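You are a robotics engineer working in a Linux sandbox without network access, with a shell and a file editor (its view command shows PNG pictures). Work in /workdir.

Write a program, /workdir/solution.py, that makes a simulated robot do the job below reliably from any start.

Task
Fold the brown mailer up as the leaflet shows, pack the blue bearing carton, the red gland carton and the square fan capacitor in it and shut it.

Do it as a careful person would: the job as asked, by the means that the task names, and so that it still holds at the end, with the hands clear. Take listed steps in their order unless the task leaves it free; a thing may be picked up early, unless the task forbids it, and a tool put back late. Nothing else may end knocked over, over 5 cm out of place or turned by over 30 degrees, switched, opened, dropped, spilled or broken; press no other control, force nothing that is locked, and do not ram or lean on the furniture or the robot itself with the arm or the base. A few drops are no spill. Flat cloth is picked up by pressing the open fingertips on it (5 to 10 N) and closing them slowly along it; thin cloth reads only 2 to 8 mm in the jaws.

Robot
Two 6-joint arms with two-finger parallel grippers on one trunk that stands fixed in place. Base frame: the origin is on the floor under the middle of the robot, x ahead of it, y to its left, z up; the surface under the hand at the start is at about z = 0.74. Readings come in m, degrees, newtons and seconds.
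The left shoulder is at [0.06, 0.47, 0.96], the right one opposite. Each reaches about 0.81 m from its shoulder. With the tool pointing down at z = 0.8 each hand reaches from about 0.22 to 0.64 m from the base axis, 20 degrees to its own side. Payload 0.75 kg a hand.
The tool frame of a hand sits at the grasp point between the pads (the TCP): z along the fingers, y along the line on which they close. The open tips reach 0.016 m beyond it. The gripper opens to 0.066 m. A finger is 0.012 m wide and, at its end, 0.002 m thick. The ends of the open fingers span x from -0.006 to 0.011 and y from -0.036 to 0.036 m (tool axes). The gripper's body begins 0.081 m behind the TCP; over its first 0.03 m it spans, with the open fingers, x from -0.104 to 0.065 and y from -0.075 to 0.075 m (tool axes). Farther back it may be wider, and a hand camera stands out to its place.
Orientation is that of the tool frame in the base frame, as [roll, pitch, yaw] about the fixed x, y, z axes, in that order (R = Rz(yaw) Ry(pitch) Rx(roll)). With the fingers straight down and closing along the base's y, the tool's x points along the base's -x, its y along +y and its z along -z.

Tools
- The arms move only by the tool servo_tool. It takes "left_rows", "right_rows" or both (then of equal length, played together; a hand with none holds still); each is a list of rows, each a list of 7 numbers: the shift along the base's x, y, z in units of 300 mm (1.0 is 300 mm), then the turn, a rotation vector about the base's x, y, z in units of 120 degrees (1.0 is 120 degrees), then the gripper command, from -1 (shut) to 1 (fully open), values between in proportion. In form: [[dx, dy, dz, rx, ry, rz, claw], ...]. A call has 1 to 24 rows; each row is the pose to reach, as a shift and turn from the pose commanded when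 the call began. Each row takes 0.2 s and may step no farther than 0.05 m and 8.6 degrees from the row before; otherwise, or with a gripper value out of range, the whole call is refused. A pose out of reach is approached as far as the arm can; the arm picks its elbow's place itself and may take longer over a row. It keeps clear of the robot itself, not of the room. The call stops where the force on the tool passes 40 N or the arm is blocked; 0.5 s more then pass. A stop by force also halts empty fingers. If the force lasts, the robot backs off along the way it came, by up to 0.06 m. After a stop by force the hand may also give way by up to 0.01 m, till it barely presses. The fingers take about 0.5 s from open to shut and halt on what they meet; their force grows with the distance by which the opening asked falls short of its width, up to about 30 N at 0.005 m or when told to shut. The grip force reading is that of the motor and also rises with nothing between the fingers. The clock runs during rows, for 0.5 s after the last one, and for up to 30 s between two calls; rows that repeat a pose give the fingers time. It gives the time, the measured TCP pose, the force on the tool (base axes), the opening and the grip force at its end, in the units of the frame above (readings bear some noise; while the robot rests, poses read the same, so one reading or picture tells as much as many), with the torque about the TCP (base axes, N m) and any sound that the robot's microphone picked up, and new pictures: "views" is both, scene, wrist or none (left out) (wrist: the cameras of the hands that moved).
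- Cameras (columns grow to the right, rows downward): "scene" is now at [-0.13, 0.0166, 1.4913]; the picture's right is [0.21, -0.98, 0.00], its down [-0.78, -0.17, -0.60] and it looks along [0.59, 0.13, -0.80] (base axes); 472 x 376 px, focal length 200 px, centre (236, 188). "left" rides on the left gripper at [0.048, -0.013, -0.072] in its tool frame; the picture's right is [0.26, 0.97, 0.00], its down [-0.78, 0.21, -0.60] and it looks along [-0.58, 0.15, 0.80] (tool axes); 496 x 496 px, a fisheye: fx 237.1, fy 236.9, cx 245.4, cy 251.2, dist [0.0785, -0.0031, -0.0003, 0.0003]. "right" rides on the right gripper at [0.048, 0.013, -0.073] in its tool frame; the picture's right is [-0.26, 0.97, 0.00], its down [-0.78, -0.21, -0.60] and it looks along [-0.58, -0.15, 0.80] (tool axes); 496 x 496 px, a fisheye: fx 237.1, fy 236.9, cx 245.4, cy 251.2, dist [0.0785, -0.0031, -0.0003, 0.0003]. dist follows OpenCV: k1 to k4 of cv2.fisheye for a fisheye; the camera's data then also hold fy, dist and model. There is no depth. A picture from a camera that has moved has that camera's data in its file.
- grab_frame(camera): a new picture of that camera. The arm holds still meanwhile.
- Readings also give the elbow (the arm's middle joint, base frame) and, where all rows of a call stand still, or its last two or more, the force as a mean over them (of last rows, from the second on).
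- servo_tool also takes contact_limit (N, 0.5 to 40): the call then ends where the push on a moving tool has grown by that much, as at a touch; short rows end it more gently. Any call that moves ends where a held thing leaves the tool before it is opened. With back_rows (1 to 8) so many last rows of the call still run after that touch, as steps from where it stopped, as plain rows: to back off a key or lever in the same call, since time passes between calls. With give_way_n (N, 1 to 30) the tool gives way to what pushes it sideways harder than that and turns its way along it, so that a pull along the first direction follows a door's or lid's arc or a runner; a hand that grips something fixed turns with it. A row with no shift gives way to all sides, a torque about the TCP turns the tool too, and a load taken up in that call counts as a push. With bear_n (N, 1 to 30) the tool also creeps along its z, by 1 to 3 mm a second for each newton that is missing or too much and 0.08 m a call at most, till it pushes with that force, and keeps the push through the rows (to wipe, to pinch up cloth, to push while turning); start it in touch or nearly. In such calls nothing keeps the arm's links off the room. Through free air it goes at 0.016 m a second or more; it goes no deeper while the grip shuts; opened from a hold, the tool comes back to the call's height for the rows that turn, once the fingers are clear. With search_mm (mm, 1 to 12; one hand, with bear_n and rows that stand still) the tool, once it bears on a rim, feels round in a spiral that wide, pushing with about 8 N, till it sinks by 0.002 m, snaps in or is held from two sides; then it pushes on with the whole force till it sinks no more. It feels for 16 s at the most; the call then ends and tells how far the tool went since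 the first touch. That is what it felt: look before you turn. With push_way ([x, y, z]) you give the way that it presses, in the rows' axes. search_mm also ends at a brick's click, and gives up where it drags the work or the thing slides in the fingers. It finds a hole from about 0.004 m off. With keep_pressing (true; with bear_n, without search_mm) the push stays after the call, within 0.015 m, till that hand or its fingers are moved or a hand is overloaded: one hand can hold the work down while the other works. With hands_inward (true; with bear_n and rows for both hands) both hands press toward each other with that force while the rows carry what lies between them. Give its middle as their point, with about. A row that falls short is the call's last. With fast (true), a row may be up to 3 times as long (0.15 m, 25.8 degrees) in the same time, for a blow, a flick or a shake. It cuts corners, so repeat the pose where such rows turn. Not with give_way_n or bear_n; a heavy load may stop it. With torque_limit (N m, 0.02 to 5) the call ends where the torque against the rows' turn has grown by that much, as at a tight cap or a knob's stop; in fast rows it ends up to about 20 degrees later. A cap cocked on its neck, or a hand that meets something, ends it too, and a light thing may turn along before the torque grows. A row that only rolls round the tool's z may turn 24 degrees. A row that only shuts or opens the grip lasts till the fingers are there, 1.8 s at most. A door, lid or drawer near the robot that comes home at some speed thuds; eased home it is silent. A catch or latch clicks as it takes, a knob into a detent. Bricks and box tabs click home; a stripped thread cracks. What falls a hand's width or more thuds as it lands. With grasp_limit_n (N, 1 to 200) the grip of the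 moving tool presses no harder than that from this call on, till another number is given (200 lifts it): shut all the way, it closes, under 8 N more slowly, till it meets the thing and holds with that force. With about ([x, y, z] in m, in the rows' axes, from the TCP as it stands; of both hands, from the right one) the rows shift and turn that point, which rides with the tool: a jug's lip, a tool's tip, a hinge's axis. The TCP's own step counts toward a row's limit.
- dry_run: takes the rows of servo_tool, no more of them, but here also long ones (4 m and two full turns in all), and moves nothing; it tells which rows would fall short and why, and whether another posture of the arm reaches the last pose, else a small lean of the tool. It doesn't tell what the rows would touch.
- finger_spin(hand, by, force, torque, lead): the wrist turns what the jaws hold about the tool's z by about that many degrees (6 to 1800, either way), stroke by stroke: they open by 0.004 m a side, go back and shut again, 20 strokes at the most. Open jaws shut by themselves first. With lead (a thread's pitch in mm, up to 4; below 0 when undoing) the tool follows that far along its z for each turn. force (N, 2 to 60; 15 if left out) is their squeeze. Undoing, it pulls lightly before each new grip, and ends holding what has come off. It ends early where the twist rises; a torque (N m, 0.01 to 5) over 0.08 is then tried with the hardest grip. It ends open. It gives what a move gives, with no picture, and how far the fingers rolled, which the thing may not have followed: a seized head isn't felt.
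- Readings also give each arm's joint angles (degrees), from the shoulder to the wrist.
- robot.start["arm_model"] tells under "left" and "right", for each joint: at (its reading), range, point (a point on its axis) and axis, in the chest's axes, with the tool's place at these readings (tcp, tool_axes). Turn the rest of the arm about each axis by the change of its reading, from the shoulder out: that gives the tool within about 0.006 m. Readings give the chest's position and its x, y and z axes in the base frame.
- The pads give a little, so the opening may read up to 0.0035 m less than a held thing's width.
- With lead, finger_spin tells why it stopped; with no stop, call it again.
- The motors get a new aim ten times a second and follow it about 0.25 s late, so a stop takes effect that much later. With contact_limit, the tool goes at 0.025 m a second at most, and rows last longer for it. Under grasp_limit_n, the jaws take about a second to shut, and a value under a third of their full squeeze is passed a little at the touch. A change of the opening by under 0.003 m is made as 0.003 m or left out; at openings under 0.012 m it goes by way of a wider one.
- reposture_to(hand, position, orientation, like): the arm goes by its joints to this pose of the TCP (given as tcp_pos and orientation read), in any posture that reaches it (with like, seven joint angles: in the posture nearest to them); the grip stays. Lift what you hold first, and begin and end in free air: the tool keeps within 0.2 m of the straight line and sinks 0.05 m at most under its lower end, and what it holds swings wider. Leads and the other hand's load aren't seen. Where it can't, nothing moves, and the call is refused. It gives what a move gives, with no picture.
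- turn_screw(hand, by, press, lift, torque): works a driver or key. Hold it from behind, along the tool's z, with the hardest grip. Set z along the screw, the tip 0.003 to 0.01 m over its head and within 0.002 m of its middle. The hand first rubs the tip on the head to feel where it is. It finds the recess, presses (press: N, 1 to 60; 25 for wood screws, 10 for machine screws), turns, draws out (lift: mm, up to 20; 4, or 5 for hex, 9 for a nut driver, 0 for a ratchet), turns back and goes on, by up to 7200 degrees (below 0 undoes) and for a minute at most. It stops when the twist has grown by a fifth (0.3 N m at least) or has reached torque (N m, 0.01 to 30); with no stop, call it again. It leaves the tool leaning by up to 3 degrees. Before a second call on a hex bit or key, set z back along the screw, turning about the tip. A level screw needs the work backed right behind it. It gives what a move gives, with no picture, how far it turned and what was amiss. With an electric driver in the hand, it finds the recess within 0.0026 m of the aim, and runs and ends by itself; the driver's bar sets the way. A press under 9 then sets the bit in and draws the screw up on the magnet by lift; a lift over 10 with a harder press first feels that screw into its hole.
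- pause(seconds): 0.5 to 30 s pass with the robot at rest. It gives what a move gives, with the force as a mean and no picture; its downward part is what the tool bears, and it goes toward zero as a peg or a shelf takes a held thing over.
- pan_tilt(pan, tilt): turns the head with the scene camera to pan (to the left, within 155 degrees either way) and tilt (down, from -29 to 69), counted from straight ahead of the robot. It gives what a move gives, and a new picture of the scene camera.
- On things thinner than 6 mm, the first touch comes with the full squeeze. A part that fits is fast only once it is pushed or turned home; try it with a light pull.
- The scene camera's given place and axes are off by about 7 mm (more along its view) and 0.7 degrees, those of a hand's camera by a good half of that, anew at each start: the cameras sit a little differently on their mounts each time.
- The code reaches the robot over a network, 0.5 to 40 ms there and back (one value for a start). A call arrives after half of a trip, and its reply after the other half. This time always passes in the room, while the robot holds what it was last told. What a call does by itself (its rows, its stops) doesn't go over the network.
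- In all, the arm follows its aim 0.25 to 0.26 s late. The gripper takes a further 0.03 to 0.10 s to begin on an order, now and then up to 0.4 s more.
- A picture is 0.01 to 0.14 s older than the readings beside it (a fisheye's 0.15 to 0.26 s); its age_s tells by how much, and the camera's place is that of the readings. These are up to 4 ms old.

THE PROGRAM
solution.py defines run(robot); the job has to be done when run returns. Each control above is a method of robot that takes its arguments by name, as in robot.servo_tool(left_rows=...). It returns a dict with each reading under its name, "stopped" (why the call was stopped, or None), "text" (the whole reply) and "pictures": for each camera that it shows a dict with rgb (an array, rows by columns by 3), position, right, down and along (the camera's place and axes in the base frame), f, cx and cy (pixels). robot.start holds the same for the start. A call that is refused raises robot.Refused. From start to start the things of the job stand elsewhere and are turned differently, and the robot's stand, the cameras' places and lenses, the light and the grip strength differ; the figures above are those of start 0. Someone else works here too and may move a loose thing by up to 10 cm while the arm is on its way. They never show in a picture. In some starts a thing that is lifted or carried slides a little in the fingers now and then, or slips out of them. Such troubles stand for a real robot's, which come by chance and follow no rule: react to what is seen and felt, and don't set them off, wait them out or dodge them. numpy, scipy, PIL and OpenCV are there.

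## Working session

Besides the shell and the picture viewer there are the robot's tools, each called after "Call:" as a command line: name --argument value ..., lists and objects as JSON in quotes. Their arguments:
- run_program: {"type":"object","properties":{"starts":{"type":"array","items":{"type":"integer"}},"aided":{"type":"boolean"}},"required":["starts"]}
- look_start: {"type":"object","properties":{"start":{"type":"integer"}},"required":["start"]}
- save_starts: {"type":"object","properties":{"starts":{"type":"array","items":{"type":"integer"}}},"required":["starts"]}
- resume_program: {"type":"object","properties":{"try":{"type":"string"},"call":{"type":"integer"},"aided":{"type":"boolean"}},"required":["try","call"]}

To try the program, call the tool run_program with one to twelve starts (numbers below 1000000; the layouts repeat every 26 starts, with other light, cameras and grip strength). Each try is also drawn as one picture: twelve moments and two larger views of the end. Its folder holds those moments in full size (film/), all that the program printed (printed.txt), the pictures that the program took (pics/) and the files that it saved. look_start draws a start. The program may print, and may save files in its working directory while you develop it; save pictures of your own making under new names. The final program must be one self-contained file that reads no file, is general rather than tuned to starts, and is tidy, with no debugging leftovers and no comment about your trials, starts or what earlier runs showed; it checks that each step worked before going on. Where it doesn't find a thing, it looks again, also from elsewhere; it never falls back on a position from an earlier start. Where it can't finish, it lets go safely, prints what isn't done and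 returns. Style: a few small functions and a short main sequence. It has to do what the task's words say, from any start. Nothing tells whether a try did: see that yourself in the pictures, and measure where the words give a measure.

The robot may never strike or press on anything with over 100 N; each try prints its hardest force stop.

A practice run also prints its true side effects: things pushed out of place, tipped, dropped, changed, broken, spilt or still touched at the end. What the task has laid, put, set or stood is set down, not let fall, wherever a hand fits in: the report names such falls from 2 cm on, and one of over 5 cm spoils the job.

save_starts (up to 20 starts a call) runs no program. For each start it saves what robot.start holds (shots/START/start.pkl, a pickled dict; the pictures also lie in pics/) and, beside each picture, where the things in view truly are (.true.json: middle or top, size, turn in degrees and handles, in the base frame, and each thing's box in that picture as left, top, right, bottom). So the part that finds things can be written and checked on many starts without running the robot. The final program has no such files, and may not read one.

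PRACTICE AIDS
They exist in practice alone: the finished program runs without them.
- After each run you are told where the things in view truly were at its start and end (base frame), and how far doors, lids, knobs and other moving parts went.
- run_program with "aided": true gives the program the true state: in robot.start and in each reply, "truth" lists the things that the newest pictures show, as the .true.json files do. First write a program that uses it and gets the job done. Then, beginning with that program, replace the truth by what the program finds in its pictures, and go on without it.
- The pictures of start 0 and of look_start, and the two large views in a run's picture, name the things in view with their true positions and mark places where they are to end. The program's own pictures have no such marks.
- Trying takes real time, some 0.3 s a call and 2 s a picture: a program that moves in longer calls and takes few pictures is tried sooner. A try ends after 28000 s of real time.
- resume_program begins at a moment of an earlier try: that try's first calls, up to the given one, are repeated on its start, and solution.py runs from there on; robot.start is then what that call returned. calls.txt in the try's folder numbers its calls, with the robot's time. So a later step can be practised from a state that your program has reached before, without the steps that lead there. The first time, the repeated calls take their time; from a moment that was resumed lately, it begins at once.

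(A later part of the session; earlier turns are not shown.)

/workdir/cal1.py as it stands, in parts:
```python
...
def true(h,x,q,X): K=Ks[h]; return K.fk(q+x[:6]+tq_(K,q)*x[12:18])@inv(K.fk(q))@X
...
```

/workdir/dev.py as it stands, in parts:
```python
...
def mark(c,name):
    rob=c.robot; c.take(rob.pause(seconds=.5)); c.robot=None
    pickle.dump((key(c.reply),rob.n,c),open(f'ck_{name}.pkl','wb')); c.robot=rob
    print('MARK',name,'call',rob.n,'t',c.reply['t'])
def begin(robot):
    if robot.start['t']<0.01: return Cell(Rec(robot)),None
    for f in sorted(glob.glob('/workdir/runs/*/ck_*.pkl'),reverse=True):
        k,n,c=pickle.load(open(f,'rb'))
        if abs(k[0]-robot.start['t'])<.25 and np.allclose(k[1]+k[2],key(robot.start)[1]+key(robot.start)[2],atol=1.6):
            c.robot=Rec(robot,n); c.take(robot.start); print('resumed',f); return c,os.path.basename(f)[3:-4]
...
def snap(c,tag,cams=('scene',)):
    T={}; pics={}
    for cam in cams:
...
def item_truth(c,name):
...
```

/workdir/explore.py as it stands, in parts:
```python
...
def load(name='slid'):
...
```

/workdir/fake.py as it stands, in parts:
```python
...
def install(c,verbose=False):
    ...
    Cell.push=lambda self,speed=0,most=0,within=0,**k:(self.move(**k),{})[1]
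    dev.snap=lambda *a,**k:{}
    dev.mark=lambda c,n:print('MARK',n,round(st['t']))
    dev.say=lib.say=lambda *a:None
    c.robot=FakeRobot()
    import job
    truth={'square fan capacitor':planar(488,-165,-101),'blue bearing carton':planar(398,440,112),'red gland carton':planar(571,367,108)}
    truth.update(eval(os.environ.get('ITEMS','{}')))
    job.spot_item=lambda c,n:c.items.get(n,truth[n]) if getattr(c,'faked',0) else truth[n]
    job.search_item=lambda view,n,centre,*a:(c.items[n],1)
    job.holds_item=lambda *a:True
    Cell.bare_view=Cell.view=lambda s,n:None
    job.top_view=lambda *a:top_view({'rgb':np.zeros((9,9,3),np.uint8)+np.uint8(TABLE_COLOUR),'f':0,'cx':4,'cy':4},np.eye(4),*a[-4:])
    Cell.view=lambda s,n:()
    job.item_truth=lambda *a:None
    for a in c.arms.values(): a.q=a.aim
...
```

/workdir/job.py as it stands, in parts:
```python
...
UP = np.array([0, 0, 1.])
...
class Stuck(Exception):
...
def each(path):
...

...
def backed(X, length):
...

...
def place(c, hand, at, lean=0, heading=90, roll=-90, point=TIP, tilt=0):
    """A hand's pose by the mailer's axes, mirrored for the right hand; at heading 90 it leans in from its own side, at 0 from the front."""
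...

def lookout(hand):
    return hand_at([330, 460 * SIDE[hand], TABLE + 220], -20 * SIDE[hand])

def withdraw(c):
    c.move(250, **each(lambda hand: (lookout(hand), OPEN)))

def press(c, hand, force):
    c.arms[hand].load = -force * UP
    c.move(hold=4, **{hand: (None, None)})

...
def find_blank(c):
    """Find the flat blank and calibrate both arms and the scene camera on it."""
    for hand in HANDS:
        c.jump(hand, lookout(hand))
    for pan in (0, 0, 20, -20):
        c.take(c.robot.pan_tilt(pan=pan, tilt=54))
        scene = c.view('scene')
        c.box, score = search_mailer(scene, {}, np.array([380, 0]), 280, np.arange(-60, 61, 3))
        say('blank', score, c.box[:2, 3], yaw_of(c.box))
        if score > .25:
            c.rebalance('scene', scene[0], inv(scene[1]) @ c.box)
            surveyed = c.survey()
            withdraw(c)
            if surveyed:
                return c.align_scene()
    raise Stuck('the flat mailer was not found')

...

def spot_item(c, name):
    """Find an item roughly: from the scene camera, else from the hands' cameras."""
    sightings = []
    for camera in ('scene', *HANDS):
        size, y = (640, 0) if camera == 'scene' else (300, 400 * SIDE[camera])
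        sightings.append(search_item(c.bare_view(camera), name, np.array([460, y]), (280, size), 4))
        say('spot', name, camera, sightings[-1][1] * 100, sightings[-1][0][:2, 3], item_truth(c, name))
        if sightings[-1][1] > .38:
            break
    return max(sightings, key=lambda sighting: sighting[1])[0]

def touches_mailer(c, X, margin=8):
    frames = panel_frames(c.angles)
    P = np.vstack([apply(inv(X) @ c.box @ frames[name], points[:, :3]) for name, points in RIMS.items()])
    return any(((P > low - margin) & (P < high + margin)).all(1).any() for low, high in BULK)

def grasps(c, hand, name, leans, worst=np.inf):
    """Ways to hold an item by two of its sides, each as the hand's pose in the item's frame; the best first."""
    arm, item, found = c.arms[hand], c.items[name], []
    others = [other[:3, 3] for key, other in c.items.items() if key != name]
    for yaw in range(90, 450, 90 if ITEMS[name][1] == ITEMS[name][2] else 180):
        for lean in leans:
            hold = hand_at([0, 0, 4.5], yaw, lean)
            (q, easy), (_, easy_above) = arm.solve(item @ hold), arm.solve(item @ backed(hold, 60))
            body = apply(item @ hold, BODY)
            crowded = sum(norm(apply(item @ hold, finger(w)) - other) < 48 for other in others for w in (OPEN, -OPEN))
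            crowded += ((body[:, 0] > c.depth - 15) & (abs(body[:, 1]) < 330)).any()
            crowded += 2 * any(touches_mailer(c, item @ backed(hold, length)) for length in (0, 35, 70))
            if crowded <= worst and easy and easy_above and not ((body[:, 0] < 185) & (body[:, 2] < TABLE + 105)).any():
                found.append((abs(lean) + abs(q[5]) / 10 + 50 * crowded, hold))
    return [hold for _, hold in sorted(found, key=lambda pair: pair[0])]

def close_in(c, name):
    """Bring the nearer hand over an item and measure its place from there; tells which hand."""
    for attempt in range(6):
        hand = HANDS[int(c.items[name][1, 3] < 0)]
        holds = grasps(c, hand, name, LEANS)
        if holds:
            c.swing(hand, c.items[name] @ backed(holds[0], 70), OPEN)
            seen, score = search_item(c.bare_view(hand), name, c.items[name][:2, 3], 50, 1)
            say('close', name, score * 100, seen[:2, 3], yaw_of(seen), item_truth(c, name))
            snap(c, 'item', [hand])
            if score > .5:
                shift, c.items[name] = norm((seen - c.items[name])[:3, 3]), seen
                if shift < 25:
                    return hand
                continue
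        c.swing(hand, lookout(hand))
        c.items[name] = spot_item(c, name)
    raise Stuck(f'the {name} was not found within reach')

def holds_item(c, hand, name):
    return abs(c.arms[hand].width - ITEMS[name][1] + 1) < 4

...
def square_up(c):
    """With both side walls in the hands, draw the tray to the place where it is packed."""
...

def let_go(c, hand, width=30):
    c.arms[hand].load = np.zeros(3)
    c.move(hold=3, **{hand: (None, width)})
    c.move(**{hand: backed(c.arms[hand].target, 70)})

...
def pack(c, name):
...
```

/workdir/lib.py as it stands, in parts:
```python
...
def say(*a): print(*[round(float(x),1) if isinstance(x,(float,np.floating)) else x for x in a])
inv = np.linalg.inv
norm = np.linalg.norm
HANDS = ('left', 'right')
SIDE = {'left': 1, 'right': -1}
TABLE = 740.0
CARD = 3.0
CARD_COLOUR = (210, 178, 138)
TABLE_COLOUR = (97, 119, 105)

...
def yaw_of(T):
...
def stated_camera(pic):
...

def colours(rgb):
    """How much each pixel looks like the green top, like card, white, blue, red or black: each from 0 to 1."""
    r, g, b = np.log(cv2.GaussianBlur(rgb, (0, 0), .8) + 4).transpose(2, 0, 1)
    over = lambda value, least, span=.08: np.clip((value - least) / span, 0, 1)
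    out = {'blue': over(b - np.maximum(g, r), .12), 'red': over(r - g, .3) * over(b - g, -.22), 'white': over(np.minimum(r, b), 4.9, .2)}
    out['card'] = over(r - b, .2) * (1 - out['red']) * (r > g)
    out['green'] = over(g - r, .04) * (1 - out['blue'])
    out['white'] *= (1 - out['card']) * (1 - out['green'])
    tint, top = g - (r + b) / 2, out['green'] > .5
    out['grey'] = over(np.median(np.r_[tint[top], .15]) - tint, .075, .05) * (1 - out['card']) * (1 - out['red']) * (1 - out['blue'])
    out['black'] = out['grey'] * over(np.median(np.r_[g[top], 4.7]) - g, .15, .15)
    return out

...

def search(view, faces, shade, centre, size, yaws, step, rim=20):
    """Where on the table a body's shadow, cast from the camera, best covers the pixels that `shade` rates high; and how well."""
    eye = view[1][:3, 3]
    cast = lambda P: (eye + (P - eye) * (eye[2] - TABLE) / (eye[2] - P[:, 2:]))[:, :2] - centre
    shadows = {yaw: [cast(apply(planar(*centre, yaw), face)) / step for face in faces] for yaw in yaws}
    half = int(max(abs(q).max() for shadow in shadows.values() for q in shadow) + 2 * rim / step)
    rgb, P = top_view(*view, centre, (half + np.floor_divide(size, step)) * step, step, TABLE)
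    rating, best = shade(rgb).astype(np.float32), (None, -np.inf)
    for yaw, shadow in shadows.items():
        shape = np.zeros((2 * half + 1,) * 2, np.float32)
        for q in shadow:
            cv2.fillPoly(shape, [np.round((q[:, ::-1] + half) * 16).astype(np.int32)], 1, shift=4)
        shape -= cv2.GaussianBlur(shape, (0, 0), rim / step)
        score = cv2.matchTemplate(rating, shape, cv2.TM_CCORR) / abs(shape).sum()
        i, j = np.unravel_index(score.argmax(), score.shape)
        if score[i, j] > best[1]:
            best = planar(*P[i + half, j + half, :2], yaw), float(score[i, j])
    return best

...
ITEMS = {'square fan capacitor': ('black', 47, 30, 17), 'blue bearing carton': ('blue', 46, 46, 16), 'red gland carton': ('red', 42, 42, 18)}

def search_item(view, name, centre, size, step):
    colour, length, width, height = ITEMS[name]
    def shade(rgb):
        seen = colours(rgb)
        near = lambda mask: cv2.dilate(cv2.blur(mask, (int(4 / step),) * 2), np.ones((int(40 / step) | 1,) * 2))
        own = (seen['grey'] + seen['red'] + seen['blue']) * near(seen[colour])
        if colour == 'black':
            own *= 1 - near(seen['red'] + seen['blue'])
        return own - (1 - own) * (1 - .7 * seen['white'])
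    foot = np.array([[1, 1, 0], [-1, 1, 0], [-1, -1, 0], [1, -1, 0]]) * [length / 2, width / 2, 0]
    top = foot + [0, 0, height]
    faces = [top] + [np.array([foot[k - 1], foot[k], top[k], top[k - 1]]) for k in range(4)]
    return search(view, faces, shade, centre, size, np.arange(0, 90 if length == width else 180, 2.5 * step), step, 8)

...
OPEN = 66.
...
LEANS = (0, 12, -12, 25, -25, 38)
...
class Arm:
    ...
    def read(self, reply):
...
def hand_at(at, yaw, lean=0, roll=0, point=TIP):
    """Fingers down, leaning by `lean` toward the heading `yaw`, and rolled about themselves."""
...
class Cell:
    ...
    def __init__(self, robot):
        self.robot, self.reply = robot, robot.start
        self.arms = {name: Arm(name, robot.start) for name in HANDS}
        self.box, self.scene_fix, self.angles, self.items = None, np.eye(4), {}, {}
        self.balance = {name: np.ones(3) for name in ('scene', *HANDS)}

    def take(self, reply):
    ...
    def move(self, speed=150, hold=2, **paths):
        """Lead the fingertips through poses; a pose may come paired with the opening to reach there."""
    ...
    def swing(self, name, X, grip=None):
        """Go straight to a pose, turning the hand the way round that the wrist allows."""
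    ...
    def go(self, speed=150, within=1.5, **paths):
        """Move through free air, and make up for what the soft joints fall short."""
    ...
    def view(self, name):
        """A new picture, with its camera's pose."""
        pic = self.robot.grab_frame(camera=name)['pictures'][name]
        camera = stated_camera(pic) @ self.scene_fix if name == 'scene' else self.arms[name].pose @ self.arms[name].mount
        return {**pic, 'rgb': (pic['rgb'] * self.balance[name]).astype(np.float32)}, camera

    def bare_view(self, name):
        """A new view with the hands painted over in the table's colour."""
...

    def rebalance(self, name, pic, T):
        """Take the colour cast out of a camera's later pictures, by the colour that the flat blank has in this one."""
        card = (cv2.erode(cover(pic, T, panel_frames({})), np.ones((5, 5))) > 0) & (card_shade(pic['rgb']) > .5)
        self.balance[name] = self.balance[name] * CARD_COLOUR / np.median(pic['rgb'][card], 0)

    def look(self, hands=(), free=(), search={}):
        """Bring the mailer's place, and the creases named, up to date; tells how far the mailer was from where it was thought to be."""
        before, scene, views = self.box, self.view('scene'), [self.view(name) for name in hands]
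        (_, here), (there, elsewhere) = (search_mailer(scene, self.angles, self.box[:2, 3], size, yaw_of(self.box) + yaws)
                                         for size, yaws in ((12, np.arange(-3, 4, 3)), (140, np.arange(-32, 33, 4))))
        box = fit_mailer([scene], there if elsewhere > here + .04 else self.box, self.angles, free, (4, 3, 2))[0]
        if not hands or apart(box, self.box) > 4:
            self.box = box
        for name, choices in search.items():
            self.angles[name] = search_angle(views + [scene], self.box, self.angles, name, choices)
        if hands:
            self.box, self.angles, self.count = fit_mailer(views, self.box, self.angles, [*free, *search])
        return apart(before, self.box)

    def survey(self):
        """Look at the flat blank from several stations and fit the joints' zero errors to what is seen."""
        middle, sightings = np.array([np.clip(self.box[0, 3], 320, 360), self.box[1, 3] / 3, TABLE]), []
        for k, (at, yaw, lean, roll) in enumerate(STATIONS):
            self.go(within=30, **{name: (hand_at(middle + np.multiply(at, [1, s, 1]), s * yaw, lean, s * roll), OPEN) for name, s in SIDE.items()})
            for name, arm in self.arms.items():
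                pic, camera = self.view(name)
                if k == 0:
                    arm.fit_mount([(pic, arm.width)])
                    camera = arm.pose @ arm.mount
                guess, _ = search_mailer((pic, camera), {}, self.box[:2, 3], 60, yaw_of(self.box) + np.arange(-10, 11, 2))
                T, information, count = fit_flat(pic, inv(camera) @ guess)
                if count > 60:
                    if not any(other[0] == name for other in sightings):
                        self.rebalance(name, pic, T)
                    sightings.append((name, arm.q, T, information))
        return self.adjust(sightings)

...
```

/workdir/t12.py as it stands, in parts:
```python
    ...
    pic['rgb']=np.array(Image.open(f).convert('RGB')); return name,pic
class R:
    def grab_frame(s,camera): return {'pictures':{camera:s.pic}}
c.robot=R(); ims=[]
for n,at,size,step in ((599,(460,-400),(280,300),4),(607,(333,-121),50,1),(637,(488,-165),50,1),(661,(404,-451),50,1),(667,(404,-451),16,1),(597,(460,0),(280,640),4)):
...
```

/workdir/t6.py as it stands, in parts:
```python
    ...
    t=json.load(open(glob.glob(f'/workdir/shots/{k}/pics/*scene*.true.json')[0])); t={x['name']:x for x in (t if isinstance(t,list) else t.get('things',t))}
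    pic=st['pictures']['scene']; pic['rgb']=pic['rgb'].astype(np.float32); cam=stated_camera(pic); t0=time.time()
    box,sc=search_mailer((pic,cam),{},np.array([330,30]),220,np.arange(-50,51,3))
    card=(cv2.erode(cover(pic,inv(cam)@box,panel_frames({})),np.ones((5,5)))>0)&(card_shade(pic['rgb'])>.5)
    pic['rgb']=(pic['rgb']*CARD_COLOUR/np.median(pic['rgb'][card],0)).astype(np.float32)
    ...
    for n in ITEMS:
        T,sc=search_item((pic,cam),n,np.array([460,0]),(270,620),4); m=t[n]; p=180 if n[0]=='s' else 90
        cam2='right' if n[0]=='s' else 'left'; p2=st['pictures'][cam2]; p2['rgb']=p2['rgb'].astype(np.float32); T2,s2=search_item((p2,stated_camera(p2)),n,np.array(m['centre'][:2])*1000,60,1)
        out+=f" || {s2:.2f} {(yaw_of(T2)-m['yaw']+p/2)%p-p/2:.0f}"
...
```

```bash
cd /workdir && cat > t13.py <<'E'
from explore import *
from PIL import Image
np.set_printoptions(precision=2)
c=pickle.load(open('runs/035_start25/ck_tray.pkl','rb'))[2]; print(c.balance)
def L(n,pts):
    rgb=np.array(Image.open(glob.glob(f'runs/035_start25/pics/{n}_*.png')[0]).convert('RGB')).astype(np.float32)[::-1,::-1]
    for k,(x,y) in pts.items():
        m=np.median(rgb[y-4:y+5,x-4:x+5].reshape(-1,3),0); r,g,b=np.log(m*c.balance['right']+4); print(n,k,m,'r-b %.2f g-r %.2f tint %.2f g %.2f'%(r-b,g-r,g-(r+b)/2,g))
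L(667,{'cap':(275,315),'table':(330,340),'table2':(250,120),'finger':(95,220)})
L(607,{'card':(220,470),'card2':(270,370),'card3':(100,440),'shadow':(255,345),'finger':(95,220)})
L(637,{'cap':(285,335),'leaf':(330,80),'card':(50,340),'table':(300,420)})
E
python3 t13.py
```

```text
{'scene': array([0.91, 0.87, 0.84]), 'left': array([1.07, 1.05, 1.01]), 'right': array([0.83, 0.74, 0.69])}
667 cap [158. 164. 173.] r-b 0.09 g-r -0.08 tint -0.04 g 4.83
667 table [175. 215. 206.] r-b 0.02 g-r 0.08 tint 0.09 g 5.09
667 table2 [132. 163. 151.] r-b 0.04 g-r 0.09 tint 0.11 g 4.82
667 finger [83. 87. 91.] r-b 0.08 g-r -0.07 tint -0.03 g 4.22
607 card [255. 255. 231.] r-b 0.27 g-r -0.12 tint 0.02 g 5.26
607 card2 [144. 122.  88.] r-b 0.64 g-r -0.28 tint 0.04 g 4.54
607 card3 [249. 221. 177.] r-b 0.51 g-r -0.24 tint 0.02 g 5.12
607 shadow [126. 145. 136.] r-b 0.10 g-r 0.02 tint 0.07 g 4.71
607 finger [53. 53. 53.] r-b 0.16 g-r -0.11 tint -0.03 g 3.76
637 cap [ 94.  97. 104.] r-b 0.07 g-r -0.08 tint -0.05 g 4.32
637 leaf [245. 250. 250.] r-b 0.16 g-r -0.10 tint -0.02 g 5.24
637 card [125. 106.  77.] r-b 0.63 g-r -0.27 tint 0.04 g 4.41
637 table [135. 167. 159.] r-b 0.02 g-r 0.09 tint 0.10 g 4.84
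```

```bash
cd /workdir && cat > t14.py <<'E'
import pickle,numpy as np,cv2
from lib import *
np.set_printoptions(precision=2,suppress=True,linewidth=200)
for k in range(26):
    st=pickle.load(open(f'shots/{k}/start.pkl','rb')); out=f'{k:2d}'
    for cam in ('scene','left','right'):
        rgb=cv2.GaussianBlur(st['pictures'][cam]['rgb'].astype(np.float32),(0,0),1.5)
        r,g,b=np.log(rgb+4).transpose(2,0,1); t=g-(r+b)/2
        ok=(rgb.max(2)<245)&(rgb.min(2)>30)
        tab=ok&(g-r>.08)&(t>.06); card=ok&(r-b>.25)&(r>g)&(r-g<.3); neu=ok&~tab&~card&(rgb.max(2)<110)
        f=lambda m:'%5.2f %5.2f %3.0f'%(np.median((r-b)[m]),np.median(t[m]),np.median(rgb[...,1][m])) if m.any() else '-'*15
        out+=f' | N {f(neu)} T {f(tab)} C {f(card)}'
    print(out)
E
python3 t14.py
```

```text
 0 | N -0.03 -0.01  84 T -0.13  0.16 129 C  0.36  0.04 186 | N  0.05  0.01  48 T -0.16  0.15 154 C  0.33  0.05 207 | N  0.07 -0.01  46 T -0.10  0.14 133 C  0.38  0.04 182
 1 | N -0.02 -0.03  86 T -0.10  0.15 118 C  0.40  0.03 169 | N -0.01  0.01  40 T -0.20  0.16 122 C  0.30  0.05 170 | N  0.20 -0.02  40 T  0.02  0.13 119 C  0.51  0.02 166
 2 | N  0.03 -0.00  84 T -0.04  0.17 106 C  0.46  0.05 156 | N  0.15  0.01  39 T -0.03  0.14 125 C  0.46  0.05 177 | N  0.09  0.00  46 T -0.08  0.14 142 C  0.36  0.06 195
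 3 | N -0.03  0.00  83 T -0.10  0.18 115 C  0.38  0.05 171 | N  0.16 -0.01  40 T -0.04  0.13 128 C  0.44  0.04 177 | N  0.09  0.01  43 T -0.07  0.15 120 C  0.40  0.05 176
 4 | N  0.02 -0.01  78 T -0.06  0.16 104 C  0.45  0.05 157 | N  0.14 -0.00  41 T -0.04  0.14 119 C  0.45  0.05 166 | N  0.15 -0.00  41 T -0.01  0.14 104 C  0.49  0.04 150
 5 | N -0.04  0.00  77 T -0.11  0.18  97 C  0.39  0.05 147 | N  0.12 -0.00  40 T -0.09  0.15 122 C  0.41  0.04 168 | N  0.10  0.01  43 T -0.09  0.16 127 C  0.37  0.05 187
 6 | N -0.08 -0.02  91 T -0.15  0.16 126 C  0.34  0.04 184 | N  0.13 -0.02  41 T -0.07  0.13 126 C  0.42  0.02 182 | N  0.13 -0.03  40 T -0.05  0.12 117 C  0.43  0.01 169
 7 | N  0.02 -0.03  81 T -0.05  0.15 105 C  0.44  0.03 157 | N  0.16 -0.02  40 T -0.05  0.12 111 C  0.44  0.03 154 | N  0.14 -0.01  39 T -0.04  0.13  99 C  0.45  0.02 149
 8 | N  0.04 -0.01  85 T -0.05  0.17 118 C  0.44  0.04 175 | N  0.12 -0.00  44 T -0.08  0.15 136 C  0.40  0.05 186 | N  0.14 -0.00  47 T -0.04  0.15 136 C  0.43  0.04 191
 9 | N  0.08 -0.02  71 T -0.02  0.16 107 C  0.46  0.04 171 | N  0.16 -0.03  47 T -0.02  0.13 126 C  0.46  0.02 171 | N  0.16 -0.01  57 T  0.02  0.17 105 C  0.47  0.05 158
10 | N -0.00 -0.00  87 T -0.09  0.17 132 C  0.39  0.05 189 | N  0.10 -0.01  41 T -0.11  0.13 128 C  0.38  0.03 178 | N  0.08  0.02  37 T -0.09  0.15 112 C  0.38  0.05 164
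11 | N -0.06 -0.01  84 T -0.16  0.16 125 C  0.33  0.04 184 | N  0.10  0.01  44 T -0.08  0.15 114 C  0.40  0.05 155 | N  0.13  0.03  41 T -0.06  0.17 125 C  0.42  0.06 183
12 | N  0.05 -0.00  83 T -0.06  0.17 126 C  0.42  0.05 180 | N  0.19 -0.02  89 T  0.12  0.16 114 C  0.34 -0.02 167 | N  0.17  0.00  41 T -0.02  0.15 134 C  0.44  0.04 186
13 | N -0.02 -0.01  76 T -0.10  0.16 100 C  0.40  0.05 154 | N  0.06 -0.02  45 T -0.11  0.12 105 C  0.39  0.03 141 | N  0.07 -0.00  52 T -0.10  0.14 147 C  0.36  0.04 202
14 | N  0.02  0.00  71 T -0.05  0.18  96 C  0.45  0.06 157 | N  0.16  0.01  47 T -0.02  0.16 110 C  0.47  0.06 154 | N  0.14  0.01  55 T -0.04  0.18 131 C  0.41  0.05 171
15 | N  0.00 -0.01  87 T -0.07  0.17 116 C  0.42  0.04 173 | N  0.10  0.01  50 T -0.09  0.15 110 C  0.40  0.05 145 | N  0.08  0.01  39 T -0.10  0.16 110 C  0.39  0.05 165
16 | N -0.01 -0.00  82 T -0.13  0.17 152 C  0.31  0.05 206 | N  0.10  0.01  43 T -0.11  0.15 138 C  0.37  0.05 185 | N  0.11  0.02  48 T -0.08  0.16 151 C  0.37  0.06 202
17 | N -0.05 -0.02  79 T -0.12  0.16 116 C  0.37  0.04 182 | N  0.21 -0.01  47 T  0.02  0.14 136 C  0.48  0.03 177 | N  0.10  0.02  45 T -0.07  0.16 119 C  0.41  0.06 176
18 | N -0.01 -0.01  84 T -0.07  0.17 105 C  0.42  0.04 160 | N  0.16  0.02  39 T -0.04  0.17 117 C  0.45  0.06 168 | N  0.02  0.02  41 T -0.16  0.16 128 C  0.32  0.05 183
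19 | N  0.06 -0.02  87 T -0.01  0.15 111 C  0.46  0.03 154 | N  0.19 -0.01  40 T -0.01  0.13 123 C  0.47  0.03 177 | N  0.21 -0.01  49 T  0.04  0.14 139 C  0.44  0.05 166
20 | N  0.11 -0.02  78 T  0.04  0.16  97 C  0.26 -0.01 157 | N  0.19  0.00  49 T  0.01  0.16 121 C  0.50  0.05 162 | N  0.18  0.00  40 T -0.01  0.15 117 C  0.48  0.05 168
21 | N  0.03 -0.02  84 T -0.07  0.16 126 C  0.41  0.03 193 | N  0.14 -0.01  44 T -0.06  0.13 149 C  0.39  0.04 204 | N  0.05  0.00  42 T -0.10  0.14 112 C  0.35  0.05 167
22 | N  0.06 -0.01  86 T -0.02  0.16 126 C  0.47  0.04 180 | N  0.12  0.00  40 T -0.09  0.15 125 C  0.40  0.04 176 | N  0.09  0.02  48 T -0.09  0.16 140 C  0.39  0.05 202
23 | N -0.02 -0.03  67 T -0.13  0.15  93 C  0.37  0.03 155 | N  0.07 -0.01  39 T -0.11  0.14 113 C  0.39  0.04 154 | N  0.11 -0.01  45 T -0.06  0.15 110 C  0.43  0.03 178
24 | N -0.03 -0.00  87 T -0.12  0.17 125 C  0.36  0.05 169 | N  0.06  0.01  38 T -0.13  0.16 111 C  0.36  0.05 159 | N  0.13  0.02  39 T -0.07  0.15 121 C  0.41  0.05 182
25 | N -0.03 -0.00  86 T -0.14  0.17 143 C  0.34  0.05 205 | N  0.06 -0.01  41 T -0.13  0.12 135 C  0.33  0.04 187 | N  0.02 -0.00  53 T -0.15  0.14 163 C  0.31  0.04 181
```

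```bash
cd /workdir && python3 - <<'E'
s=open('lib.py').read()
s=s.replace("CARD_COLOUR = (210, 178, 138)\n","")
s=s.replace('''def colours(rgb):''','''def balanced(rgb):
    """The picture with its warmth and brightness set by the table's top."""
    r, g, b = np.log(cv2.GaussianBlur(rgb.astype(np.float32), (0, 0), 2) + 4).transpose(2, 0, 1)
    top = (g - (r + b) / 2 > .07) & (g - r > .04) & (g > 4)
    gain = np.log(TABLE_COLOUR / np.median(rgb[top], 0)) if top.sum() > 500 else np.zeros(3)
    return (rgb * np.exp([gain[0], (gain[0] + gain[2]) / 2, gain[2]])).astype(np.float32)

def colours(rgb):''')
old=s[s.index("    def rebalance("):s.index("    def look(")]
s=s.replace(old,"")
s=s.replace("""                    if not any(other[0] == name for other in sightings):
                        self.rebalance(name, pic, T)
""","")
s=s.replace("        self.balance = {name: np.ones(3) for name in ('scene', *HANDS)}\n","")
s=s.replace("(pic['rgb'] * self.balance[name]).astype(np.float32)","balanced(pic['rgb'])")
s=s.replace("""        own = (seen['grey'] + seen['red'] + seen['blue']) * near(seen[colour])
""","""        if step == 1:
            seen['black'] = seen['grey'] * (1 - seen['white'])
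        own = (seen['grey'] + seen['red'] + seen['blue']) * near(seen[colour])
""")
open('lib.py','w').write(s)
s=open('job.py').read()
s=s.replace("            c.rebalance('scene', scene[0], inv(scene[1]) @ c.box)\n","")
open('job.py','w').write(s)
s=open('t6.py').read()
s=s.replace("pic['rgb']=pic['rgb'].astype(np.float32)","pic['rgb']=balanced(pic['rgb'])").replace("p2['rgb']=p2['rgb'].astype(np.float32)","p2['rgb']=balanced(p2['rgb'])")
s='\n'.join(l for l in s.split('\n') if 'CARD_COLOUR' not in l and 'card=(cv2' not in l)
s=s.replace("T,sc=search_item((pic,cam),","R.pic=st['pictures']['scene']; T,sc=search_item(c.bare_view('scene'),").replace("    pic=st['pictures']['scene'];","    R.start=st; c=Cell(R()); pic=dict(st['pictures']['scene']);").replace("ims=[]","ims=[]\nclass R:\n    def grab_frame(s,camera): return {'pictures':{camera:R.start['pictures'][camera]}}")
s=s.replace("search_item((p2,stated_camera(p2)),","search_item(c.bare_view(cam2),").replace("p2=st['pictures'][cam2];","p2=dict(st['pictures'][cam2]);")
open('t6.py','w').write(s)
E
python3 t12.py | tail -6; python3 t6.py
```

```text
599 0.17536066472530365 [ 632. -300.] 90.0
607 0.00028037320589646697 [ 290. -101.] 70.0
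637 0.7164319753646851 [ 488. -165.] 72.5
661 0.6363847851753235 [ 400. -451.] 80.0
667 0.6633322238922119 [ 401. -452.] 72.5
597 0.3068208694458008 [ 508. -168.] 0.0
0 0.56 [ 2. -1.] -1 foot 676 x 300 || 0.17 4 | 0.39 [-4.  2.] || 0.61 4 | 0.48 [-2.  1.] || 0.75 4 | 0.47 [ 0. -2.] 0.3
1 0.66 [16. -9.] 1 foot 748 x 354 || 0.00 -26 | 0.41 [ 13. -10.] || 0.80 4 | 0.20 [ 4. 20.] || 0.54 0 | 0.15 [-313.  202.] 0.4
2 0.54 [17.  1.] 1 foot 616 x 265 || 0.26 -76 | 0.38 [29. -1.] || 0.87 1 | 0.65 [14.  9.] || 0.69 -3 | 0.44 [7. 3.] 0.3
3 0.52 [20. -2.] 2 foot 632 x 310 || 0.54 6 | 0.40 [ 24. -11.] || 0.90 -2 | 0.54 [16. 23.] || 0.68 1 | 0.45 [11. 12.] 0.3
4 0.63 [-7.  4.] 0 foot 672 x 329 || 0.56 -4 | 0.36 [ 3. -4.] || 0.86 -1 | 0.53 [-6. 12.] || 0.09 -2 | 0.46 [-9. 16.] 0.3
5 0.48 [1. 7.] -1 foot 744 x 273 || 0.46 -10 | 0.44 [422. 120.] || 0.81 -4 | 0.57 [-4. 11.] || 0.77 -4 | 0.47 [0. 5.] 0.4
6 0.63 [ -7. -12.] 1 foot 664 x 357 || 0.53 4 | 0.38 [ -1. -17.] || 0.82 -2 | 0.57 [-23.   0.] || 0.58 0 | 0.54 [ -5. -10.] 0.3
7 0.60 [-7.  5.] 0 foot 656 x 309 || 0.48 16 | 0.40 [6. 1.] || 0.84 6 | 0.50 [-8.  5.] || 0.72 5 | 0.46 [-6.  4.] 0.4
8 0.51 [7. 9.] 1 foot 636 x 255 || 0.52 2 | 0.40 [13. -4.] || 0.79 2 | 0.50 [ 5. 11.] || 0.64 0 | 0.42 [ 6. 14.] 0.3
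9 0.61 [ 8. -1.] -1 foot 740 x 342 || 0.00 54 | 0.37 [-331.  631.] || 0.85 2 | 0.45 [12.  3.] || 0.67 -1 | 0.42 [9. 7.] 0.3
10 0.61 [ 2. -7.] 0 foot 644 x 316 || 0.42 3 | 0.36 [12.  6.] || 0.88 4 | 0.55 [ 8. -8.] || 0.56 6 | 0.47 [ 3. -6.] 0.3
11 0.59 [8. 2.] -1 foot 684 x 318 || 0.50 6 | 0.37 [18. -5.] || 0.64 4 | 0.51 [6. 9.] || 0.68 3 | 0.43 [-1.  5.] 0.3
12 0.68 [-4.  7.] 1 foot 728 x 346 || 0.24 46 | 0.27 [-395. -176.] || 0.81 2 | 0.14 [-433.  377.] || 0.69 0 | 0.43 [-1.  9.] 0.4
13 0.61 [ 7. -8.] 0 foot 652 x 351 || 0.45 16 | 0.39 [ -6. -17.] || 0.90 -0 | 0.49 [ 6. -3.] || 0.79 1 | 0.50 [10. -2.] 0.3
14 0.46 [-6.  7.] 2 foot 616 x 316 || 0.58 6 | 0.41 [442. 118.] || 0.83 1 | 0.51 [-9. 14.] || 0.67 -2 | 0.44 [-15.  13.] 0.4
15 0.59 [-4. -6.] -2 foot 676 x 322 || 0.45 -20 | 0.43 [ 12. -27.] || 0.00 44 | 0.56 [-1. -4.] || 0.56 0 | 0.16 [-348.  395.] 0.4
16 0.60 [-7. 17.] 1 foot 792 x 353 || 0.00 -64 | 0.38 [202.  70.] || 0.65 4 | 0.57 [-9. 22.] || 0.65 -1 | 0.44 [-14.  18.] 0.4
17 0.65 [5. 5.] 0 foot 796 x 381 || 0.48 48 | 0.42 [7. 2.] || 0.86 2 | 0.57 [ 7. 12.] || 0.25 -0 | 0.55 [12.  8.] 0.4
18 0.52 [ 12. -12.] -1 foot 644 x 270 || 0.61 -8 | 0.40 [ -6. -15.] || 0.90 0 | 0.55 [ 10. -16.] || 0.60 1 | 0.57 [ 13. -10.] 0.3
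19 0.44 [29.  0.] 1 foot 660 x 253 || 0.43 -6 | 0.45 [ 31. -17.] || 0.82 -5 | 0.58 [30.  6.] || 0.74 -6 | 0.46 [22. 10.] 0.4
20 0.68 [3. 3.] -1 foot 720 x 343 || 0.44 10 | 0.41 [-3.  1.] || 0.84 -4 | 0.56 [5. 8.] || 0.74 -6 | 0.46 [-4.  8.] 0.4
21 0.62 [3. 6.] 1 foot 692 x 423 || 0.71 -0 | 0.32 [198. -44.] || 0.88 2 | 0.63 [2. 8.] || 0.40 0 | 0.38 [ 5. 21.] 0.4
22 0.66 [ 3. 10.] 0 foot 740 x 375 || 0.44 -20 | 0.41 [16. -5.] || 0.84 4 | 0.57 [ 2. 13.] || 0.72 2 | 0.49 [ 2. 18.] 0.4
23 0.49 [ 7. -2.] 0 foot 640 x 271 || 0.57 4 | 0.37 [-13.  -4.] || 0.86 -2 | 0.44 [8. 1.] || 0.58 -2 | 0.42 [10.  0.] 0.3
24 0.54 [25.  1.] -1 foot 664 x 313 || 0.63 -10 | 0.39 [ 22. -14.] || 0.72 -2 | 0.44 [7. 6.] || 0.64 -0 | 0.47 [21.  3.] 0.3
25 0.50 [-13.  -4.] -1 foot 616 x 243 || 0.57 -12 | 0.38 [  0. -11.] || 0.87 0 | 0.49 [-12.  -4.] || 0.69 4 | 0.47 [-15.  -7.] 0.3
```

```bash
cd /workdir && python3 - <<'E'
import json,glob,numpy as np
np.set_printoptions(suppress=True,precision=0,linewidth=200)
for k in range(26):
    t={}
    for f in glob.glob(f'shots/{k}/pics/*.true.json'):
        d=json.load(open(f)); t.update({x['name']:x for x in (d if isinstance(d,list) else d.get('things',d))})
    print(k,*[np.r_[np.array(t[n]['centre'][:2])*1000,t[n]['yaw']] for n in ('brown mailer','square fan capacitor','blue bearing carton','red gland carton')],[ (n[:14],int(x['centre'][0]*1000),int(x['centre'][1]*1000)) for n,x in t.items() if 'mailer' not in n and 'centre' in x and abs(x['centre'][1])<.72 and n not in ('square fan capacitor','blue bearing carton','red gland carton')])
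E
```

```text
0 [300. 111. -76.] [ 392. -282.   19.] [286. 407.   1.] [512. 418. -34.] []
1 [354. -69. -81.] [ 471. -390.  141.] [520. 152.  26.] [573. 282.  67.] []
2 [ 265.   25. -108.] [ 387. -239. -104.] [446. 383. -71.] [ 489.  257. -172.] []
3 [ 310.   64. -115.] [ 384. -225.  117.] [408. 561.   2.] [365. 384. -91.] []
4 [ 329.  -42. -128.] [ 329. -332.  -66.] [ 478.  204. -144.] [ 473.  348. -106.] []
5 [273.  75. -61.] [ 226. -236.  -53.] [296. 473. -33.] [ 332.  367. -158.] []
6 [357. -38. -84.] [ 269. -291.  173.] [251. 204.  79.] [317. 258. 177.] []
7 [309.  89. -80.] [ 406. -389.  164.] [272. 487.  62.] [ 478.  320. -165.] []
8 [255.  -3. -81.] [ 271. -356.  176.] [395. 201. 101.] [ 298.  270. -120.] []
9 [342. -13. -79.] [ 555. -319.  101.] [ 468.  253. -180.] [367. 285.  71.] []
10 [316. -47. -68.] [ 380. -338.  157.] [380. 312.  56.] [ 301.  250. -106.] []
11 [ 318.    8. -100.] [ 366. -311.  -84.] [398. 419. 154.] [505. 319. 122.] []
12 [346. -17. -84.] [ 595. -320.   16.] [673. 179. -92.] [477. 211. 100.] []
13 [ 351.   86. -119.] [ 246. -379. -128.] [ 578.  335. -102.] [ 438.  346. -101.] []
14 [ 316.  123. -115.] [ 286. -218.  174.] [289. 406.  64.] [ 359.  531. -171.] []
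15 [322. -84. -66.] [ 432. -413.   53.] [489. 344. -96.] [ 588.  137. -178.] []
16 [353. 137. -78.] [ 434. -194.  174.] [309. 498.  19.] [266. 418.  56.] []
17 [381. 173. -77.] [ 345. -214. -128.] [329. 432. -94.] [ 428.  552. -177.] []
18 [270.  58. -94.] [ 234. -237.   85.] [ 410.  196. -153.] [315. 370. -61.] []
19 [253.  94. -87.] [ 317. -367. -162.] [518. 298. 150.] [418. 394. -36.] []
20 [343. 167. -88.] [ 355. -321.   63.] [515. 432.  52.] [440. 436. 166.] []
21 [423. 192. -66.] [ 506. -108.   58.] [458. 404. -55.] [311. 487.  20.] []
22 [375. 100. -65.] [ 420. -347.  -22.] [430. 307. 164.] [518. 362. -30.] []
23 [271. -32. -71.] [ 253. -364.  -37.] [464. 179.  84.] [238. 244. -76.] []
24 [ 313. -127. -118.] [ 354. -366.  117.] [569. 150.  62.] [495. 129. -82.] []
25 [243.  58. -94.] [ 488. -165. -101.] [400. 296. 110.] [571. 367. 108.] []
```

```bash
cd /workdir && python3 - <<'E'
s=open('lib.py').read()
s=s.replace("def search(view, faces, shade, centre, size, yaws, step, rim=20):","def search(view, faces, shade, centre, size, yaws, step, rim=20, barred=lambda P: 0):")
s=s.replace("score = cv2.matchTemplate(rating, shape, cv2.TM_CCORR) / abs(shape).sum()","score = cv2.matchTemplate(rating, shape, cv2.TM_CCORR) / abs(shape).sum() - barred(P[half:-half, half:-half])")
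s=s.replace("def search_item(view, name, centre, size, step):","def search_item(view, name, centre, size, step, **options):")
s=s.replace("2.5 * step), step, 8)","2.5 * step), step, 8, **options)")
open('lib.py','w').write(s)
s=open('job.py').read()
old=s[s.index("def spot_item"):s.index("def touches_mailer")]
s=s.replace(old,'''def spot_item(c, name, wrong=()):
    """Find an item roughly, by the best sighting of the three cameras that lies off the leaflet and off the places found empty."""
    barred = lambda P: ((P[..., 0] > c.depth - 10) & (abs(P[..., 1]) < 250)) + sum(norm(P - spot, axis=-1) < 30 for spot in wrong)
    sightings = [search_item(c.bare_view(camera), name, np.array([460, y]), (250, size), 4, barred=barred)
                 for camera, y, size in (('scene', 0, 660), ('left', 360, 300), ('right', -360, 300))]
    say('spot', name, *[np.r_[score * 100, X[:2, 3]] for X, score in sightings], item_truth(c, name))
    return max(sightings, key=lambda sighting: sighting[1])[0]

''')
s=s.replace("""            crowded += 2 * any(touches_mailer(c, item @ backed(hold, length)) for length in (0, 35, 70))
            if crowded <= worst and easy and easy_above and not""","""            crowded += 2 * any(touches_mailer(c, item @ backed(hold, length)) for length in (0, 35)) + 9 * touches_mailer(c, item @ backed(hold, 70))
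            if crowded <= worst and easy and easy_above and not""").replace("leans, worst=np.inf","leans, worst=8")
old=s[s.index("    for attempt in range(6):\n        hand = HANDS"):s.index("def holds_item")]
s=s.replace(old,'''    wrong = []
    for attempt in range(9):
        hand = HANDS[int(c.items[name][1, 3] < 0)]
        holds = grasps(c, hand, name, LEANS)
        if holds:
            c.swing(hand, c.items[name] @ backed(holds[0], 70), OPEN)
            seen, score = search_item(c.bare_view(hand), name, c.items[name][:2, 3], 50, 1)
            say('close', name, score * 100, seen[:2, 3], yaw_of(seen), item_truth(c, name))
            if score > .5:
                shift, c.items[name] = norm((seen - c.items[name])[:3, 3]), seen
                if shift < 25:
                    return hand
                continue
        wrong.append(c.items[name][:3, 3])
        c.swing(hand, lookout(hand))
        withdraw(c, attempt)
        c.items[name] = spot_item(c, name, wrong[-2:])
        withdraw(c)
    raise Stuck(f'the {name} was not found within reach')

''')
s=s.replace('''def lookout(hand):
    return hand_at([330, 460 * SIDE[hand], TABLE + 220], -20 * SIDE[hand])

def withdraw(c):
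    c.move(250, **each(lambda hand: (lookout(hand), OPEN)))''','''def lookout(hand, variant=0):
    x, y, z, yaw = ((330, 460, 220, -20), (400, 330, 260, -70), (440, 480, 240, 30))[variant % 3]
    return hand_at([x, y * SIDE[hand], TABLE + z], yaw * SIDE[hand])

def withdraw(c, variant=0):
    c.move(250, **each(lambda hand: (lookout(hand, variant), OPEN)))''')
s=s.replace('''def let_go(''','''def seat_sides(c):
    """Press both side walls down on their tabs."""
    top = lambda z: each(lambda hand: (place(c, hand, [-15, 93, z], 45, roll=-60), 0))
    let_go(c, *HANDS)
    c.move(**top(90))
    c.go(**top(72))
    c.move(30, **top(66))
    press(c, 15, *HANDS)
    press(c, 0, *HANDS)
    c.move(**top(90))
    c.move(**each(lambda hand: place(c, hand, [-60, 200, 130], 35)))

def let_go(''')
s=s.replace('''def let_go(c, hand, width=30):
    c.arms[hand].load = np.zeros(3)
    c.move(hold=3, **{hand: (None, width)})
    c.move(**{hand: backed(c.arms[hand].target, 70)})''','''def let_go(c, *hands):
    for hand in hands:
        c.arms[hand].load = np.zeros(3)
    c.move(hold=3, **{hand: (None, 30) for hand in hands})
    c.move(**{hand: backed(c.arms[hand].target, 70) for hand in hands})''')
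s=s.replace('''def press(c, hand, force):
    c.arms[hand].load = -force * UP
    c.move(hold=4, **{hand: (None, None)})''','''def press(c, force, *hands):
    for hand in hands:
        c.arms[hand].load = -force * UP
    c.move(hold=4, **{hand: (None, None) for hand in hands})''')
s=s.replace("press(c, hand, force)","press(c, force, hand)")
open('job.py','w').write(s)
s=open('fake.py').read()
s=s.replace("job.spot_item=lambda c,n:","job.spot_item=lambda c,n,w=():")
open('fake.py','w').write(s)
E
cat > solution.py <<'E'
import sys; sys.path.insert(0,'/workdir')
from job import *
def run(robot):
    c,at=begin(robot)
    for h in HANDS: c.angles.update({h+' outer':90,h+' top':90,h+' inner':90,h+' front ear':90,h+' back ear':90,'front':89,'back':89})
    square_up(c)
    seat_sides(c)
    c.look(HANDS,['lid'])
    snap(c,'tray',('scene','left','right'))
    withdraw(c)
    mark(c,'tray')
    c.items={name:spot_item(c,name) for name in ITEMS}
    for name in ITEMS:
        pack(c,name)
        mark(c,name.split()[0])
E
python3 fake.py sides -v 2>&1 | grep -v Warn | grep -v "square_up\|room"
```

```text
  let_go:418 {'l finger/left front ear': 4, 'l finger/left outer': 0, 'l finger/left top': 2, 'l finger/left inner': 7, 'l d405/lid': 5, 'l d405/tuck': 0, 'r finger/right front ear': 8, 'r finger/right outer': 7, 'r finger/right top': 5, 'r finger/right inner': 4, 'r d405/lid': 5, 'r d405/tuck': 0}
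  let_go:419 {'l d405/tuck': 3}
  seat_sides:407 {'l dq': 22, 'r dq': 22}
MARK tray 7
  pick:161 {'r fish/right wing': 8}
  pick:168 {'r fish/right wing': 8}
  pick:178 {'r fish/right wing': 8}
  park:217 {'r fish/right wing': 6}
MARK square 48
  carry_in:442 {'l finger/right top': 6, 'l finger/right inner': 5}
MARK blue 75
  carry_in:442 {'l finger/left inner': 7}
MARK red 108
```

Call:
resume_program --try "034_start25" --call 510 --aided true

```text
start 25: the program ran to its end; ended at 863 s after 193 calls; force stops 0; side effects: none; picture: runs/036_start25/film.png
truly, at the start (base frame, m): brown mailer middle [0.243, 0.058, 0.741], turned -94.0 degrees; blue bearing carton middle [0.4, 0.296, 0.748], turned 110.0 degrees; brown mailer inside top [0.247, 0.058, 0.743], turned -94.0 degrees; red gland carton middle [0.571, 0.367, 0.749], turned 108.0 degrees; square fan capacitor middle [0.488, -0.165, 0.748], turned -101.0 degrees; brown mailer right back ear middle [0.321, -0.068, 0.741], turned to 0.0 degrees (shut 90.0, open 0.0); brown mailer right outer wall middle [0.234, -0.072, 0.741], turned to -0.0 degrees (shut 90.0, open 0.0); brown mailer right wall top middle [0.231, -0.107, 0.741], turned to 0.0 degrees (shut 90.0, open 0.0); brown mailer back wall middle [0.331, 0.052, 0.741], turned to -0.0 degrees (shut 90.0, open 0.0); brown mailer right inner wall middle [0.229, -0.141, 0.741], turned to 0.0 degrees (shut 90.0, open 0.0); brown mailer right lid wing middle [0.409, -0.064, 0.741], turned to 0.0 degrees (shut 90.0, open 0.0); brown mailer right front ear middle [0.148, -0.056, 0.741], turned to -0.0 degrees (shut 90.0, open 0.0); brown mailer left inner wall middle [0.256, 0.257, 0.741], turned to 0.0 degrees (shut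 90.0, open 0.0); brown mailer lid middle [0.417, 0.046, 0.741], turned to -0.0 degrees (shut 90.0, open 0.0); brown mailer front wall middle [0.155, 0.064, 0.741], turned to -0.0 degrees (shut 90.0, open 0.0); brown mailer left wall top middle [0.254, 0.222, 0.741], turned to 0.0 degrees (shut 90.0, open 0.0)
truly, at the end (base frame, m): brown mailer middle [0.357, -0.005, 0.741], turned -90.0 degrees; blue bearing carton middle [0.342, -0.038, 0.751], turned -90.0 degrees; brown mailer inside top [0.361, -0.005, 0.743], turned -90.0 degrees; red gland carton middle [0.342, 0.03, 0.752], turned -180.0 degrees; square fan capacitor middle [0.385, -0.002, 0.751], turned 94.0 degrees; blue motor stator middle [0.338, -0.74, 0.765], turned -90.0 degrees; brown mailer right lid wing middle [0.414, -0.115, 0.86], turned to 0.9 degrees (shut 90.0, open 0.0); brown mailer left lid wing middle [0.414, 0.106, 0.86], turned to 1.0 degrees (shut 90.0, open 0.0); brown mailer right wall top middle [0.357, -0.1, 0.804], turned to 94.4 degrees (shut 90.0, open 0.0); brown mailer right outer wall middle [0.357, -0.103, 0.773], turned to 89.6 degrees (shut 90.0, open 0.0); brown mailer left wall top middle [0.356, 0.09, 0.805], turned to 79.8 degrees (shut 90.0, open 0.0); brown mailer right inner wall middle [0.357, -0.096, 0.773], turned to 85.0 degrees (shut 90.0, open 0.0); brown mailer right back ear middle [0.389, -0.1, 0.772], turned to 89.5 degrees (shut 90.0, open 0.0); brown mailer left outer wall middle [0.356, 0.094, 0.773], turned to 89.6 degrees (shut 90.0, open 0.0); brown mailer left front ear middle [0.325, 0.09, 0.772], turned to 89.5 degrees (shut 90.0, open 0.0); brown mailer left inner wall middle [0.356, 0.087, 0.775], turned to 99.4 degrees (shut 90.0, open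 0.0)
truly, parts that move: brown mailer right back ear turns from 90 (shut) to 0 (open) degrees: 0 at the start, 0 to 90 on the way, 89.5 at the end; brown mailer right outer wall turns from 90 (shut) to 0 (open) degrees: -0 at the start, -0 to 90.4 on the way, 89.6 at the end; brown mailer right wall top turns from 90 (shut) to 0 (open) degrees: 0 at the start, 0 to 94.4 on the way, 94.4 at the end; brown mailer back wall turns from 90 (shut) to 0 (open) degrees: -0 at the start, -0 to 89.3 on the way, 89.3 at the end; brown mailer right inner wall turns from 90 (shut) to 0 (open) degrees: 0 at the start, 0 to 100.1 on the way, 85 at the end; brown mailer right lid wing turns from 90 (shut) to 0 (open) degrees: 0 at the start, 0 to 0.9 on the way, 0.9 at the end; brown mailer right front ear turns from 90 (shut) to 0 (open) degrees: -0 at the start, -0 to 90 on the way, 89.5 at the end; brown mailer left inner wall turns from 90 (shut) to 0 (open) degrees: 0 at the start, 0 to 100.6 on the way, 99.4 at the end
arry L [-15.8 -31.1  29. ] 45.5 R [ -31.5 -453.4  219.1] 65.7 box=([0.357, -0.005, 0.741], 0.0, 0) front=89.3 Rinner=85.0 Rtop=94.4 Router=89.6 RbackE=89.5 back=89.3 Linner=99.4 Ltop=79.8 Louter=89.6
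down L [-14.6 -31.4   9.6] 45.5 R [ -31.5 -453.4  219.1] 65.7 box=([0.357, -0.005, 0.741], 0.0, 0) front=89.3 Rinner=85.0 Router=89.6 Rtop=94.4 RbackE=89.5 back=89.3 Linner=99.4 Louter=89.6 Ltop=79.8 LbackE=89.5
[342. -38. 751. -90.   0.]
laid L [-14.2 -33.4  87.9] 55.4 R [ -31.5 -453.4  219. ] 65.7 box=([0.357, -0.005, 0.741], 0.0, 0) Rtop=94.4 front=89.3 Rinner=85.0 Router=89.6 RbackE=89.5 back=89.3 Ltop=79.8 Linner=99.4
[342. -38. 751. -90.   0.]
MARK blue call 653 t 789.4
close red gland carton 74.8 [573. 368.] 17.5 [571. 367. 749. 108.   0.]
pick red gland carton 78.3 [574. 368.] 17.5 [571. 367. 749. 108.   0.]
down [ 1.7 -1.6  5.4]
grip 41.3
carry L [-40.6 270.6  36.4] 41.3 R [ -31.7 -453.3  218.3] 65.7 box=([0.357, -0.005, 0.741], 0.0, 0) Louter=89.6 Ltop=79.8 Linner=99.4 LbackE=89.5 Lwing=1.1 front=89.3 back=89.3 Rinner=85.0
carry L [-36.   31.8  81.1] 41.3 R [ -31.7 -453.3  218.3] 65.7 box=([0.357, -0.005, 0.741], 0.0, 0) front=89.3 Ltop=79.8 Linner=99.4 Louter=89.6 LbackE=89.5 back=89.3 Lwing=1.1 Rtop=94.4 RfrontE=89.5 Rinner=85.0
look l n 32 moved 2.9 [365.3  -2.2  -0.3] err [ 8.3  2.8 -0.3] Linner=90/99.4 Rinner=90/85.0 Ltop=90/79.8 Rtop=90/94.4
carry L [-36.7  29.1  81.1] 41.3 R [ -31.3 -456.   218.3] 65.7 box=([0.357, -0.005, 0.741], 0.0, 0) front=89.3 Ltop=79.8 Linner=99.4 Louter=89.6 LbackE=89.5 back=89.3 Lwing=1.1 Rtop=94.4 RfrontE=89.5 Rinner=85.0
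carry L [-20.3  32.3  69.4] 41.3 R [ -31.3 -456.   218.1] 65.7 box=([0.357, -0.005, 0.741], 0.0, 0) Ltop=79.8 front=89.3 Linner=99.4 Louter=89.6 LbackE=89.5 back=89.3 Lwing=1.1 Rtop=94.4 Rinner=85.0 Router=89.6
carry L [-16.4  30.5  31. ] 41.3 R [ -31.3 -456.   218.1] 65.7 box=([0.357, -0.005, 0.741], 0.0, 0) front=89.3 Linner=99.4 Ltop=79.8 Louter=89.6 back=89.3 LbackE=89.5 Rinner=85.0 Rtop=94.4 Lwing=1.1 Router=89.6
down L [-16.8  33.8  10.6] 41.3 R [ -31.3 -456.   218.1] 65.7 box=([0.357, -0.005, 0.741], 0.0, 0) front=89.3 Linner=99.4 Louter=89.6 Ltop=79.8 LbackE=89.5 back=89.3 Rinner=85.0 Router=89.6 Rtop=94.4 RbackE=89.5
[ 342.   30.  752. -180.    1.]
laid L [-15.2  31.4  89.6] 51.2 R [ -31.3 -456.   218.1] 65.7 box=([0.357, -0.005, 0.741], 0.0, 0) Ltop=79.8 front=89.4 Linner=99.4 Louter=89.6 back=89.3 LbackE=89.5 Rtop=94.4 Rinner=85.0
[ 342.   30.  752. -180.    0.]
MARK red call 703 t 862.7
```

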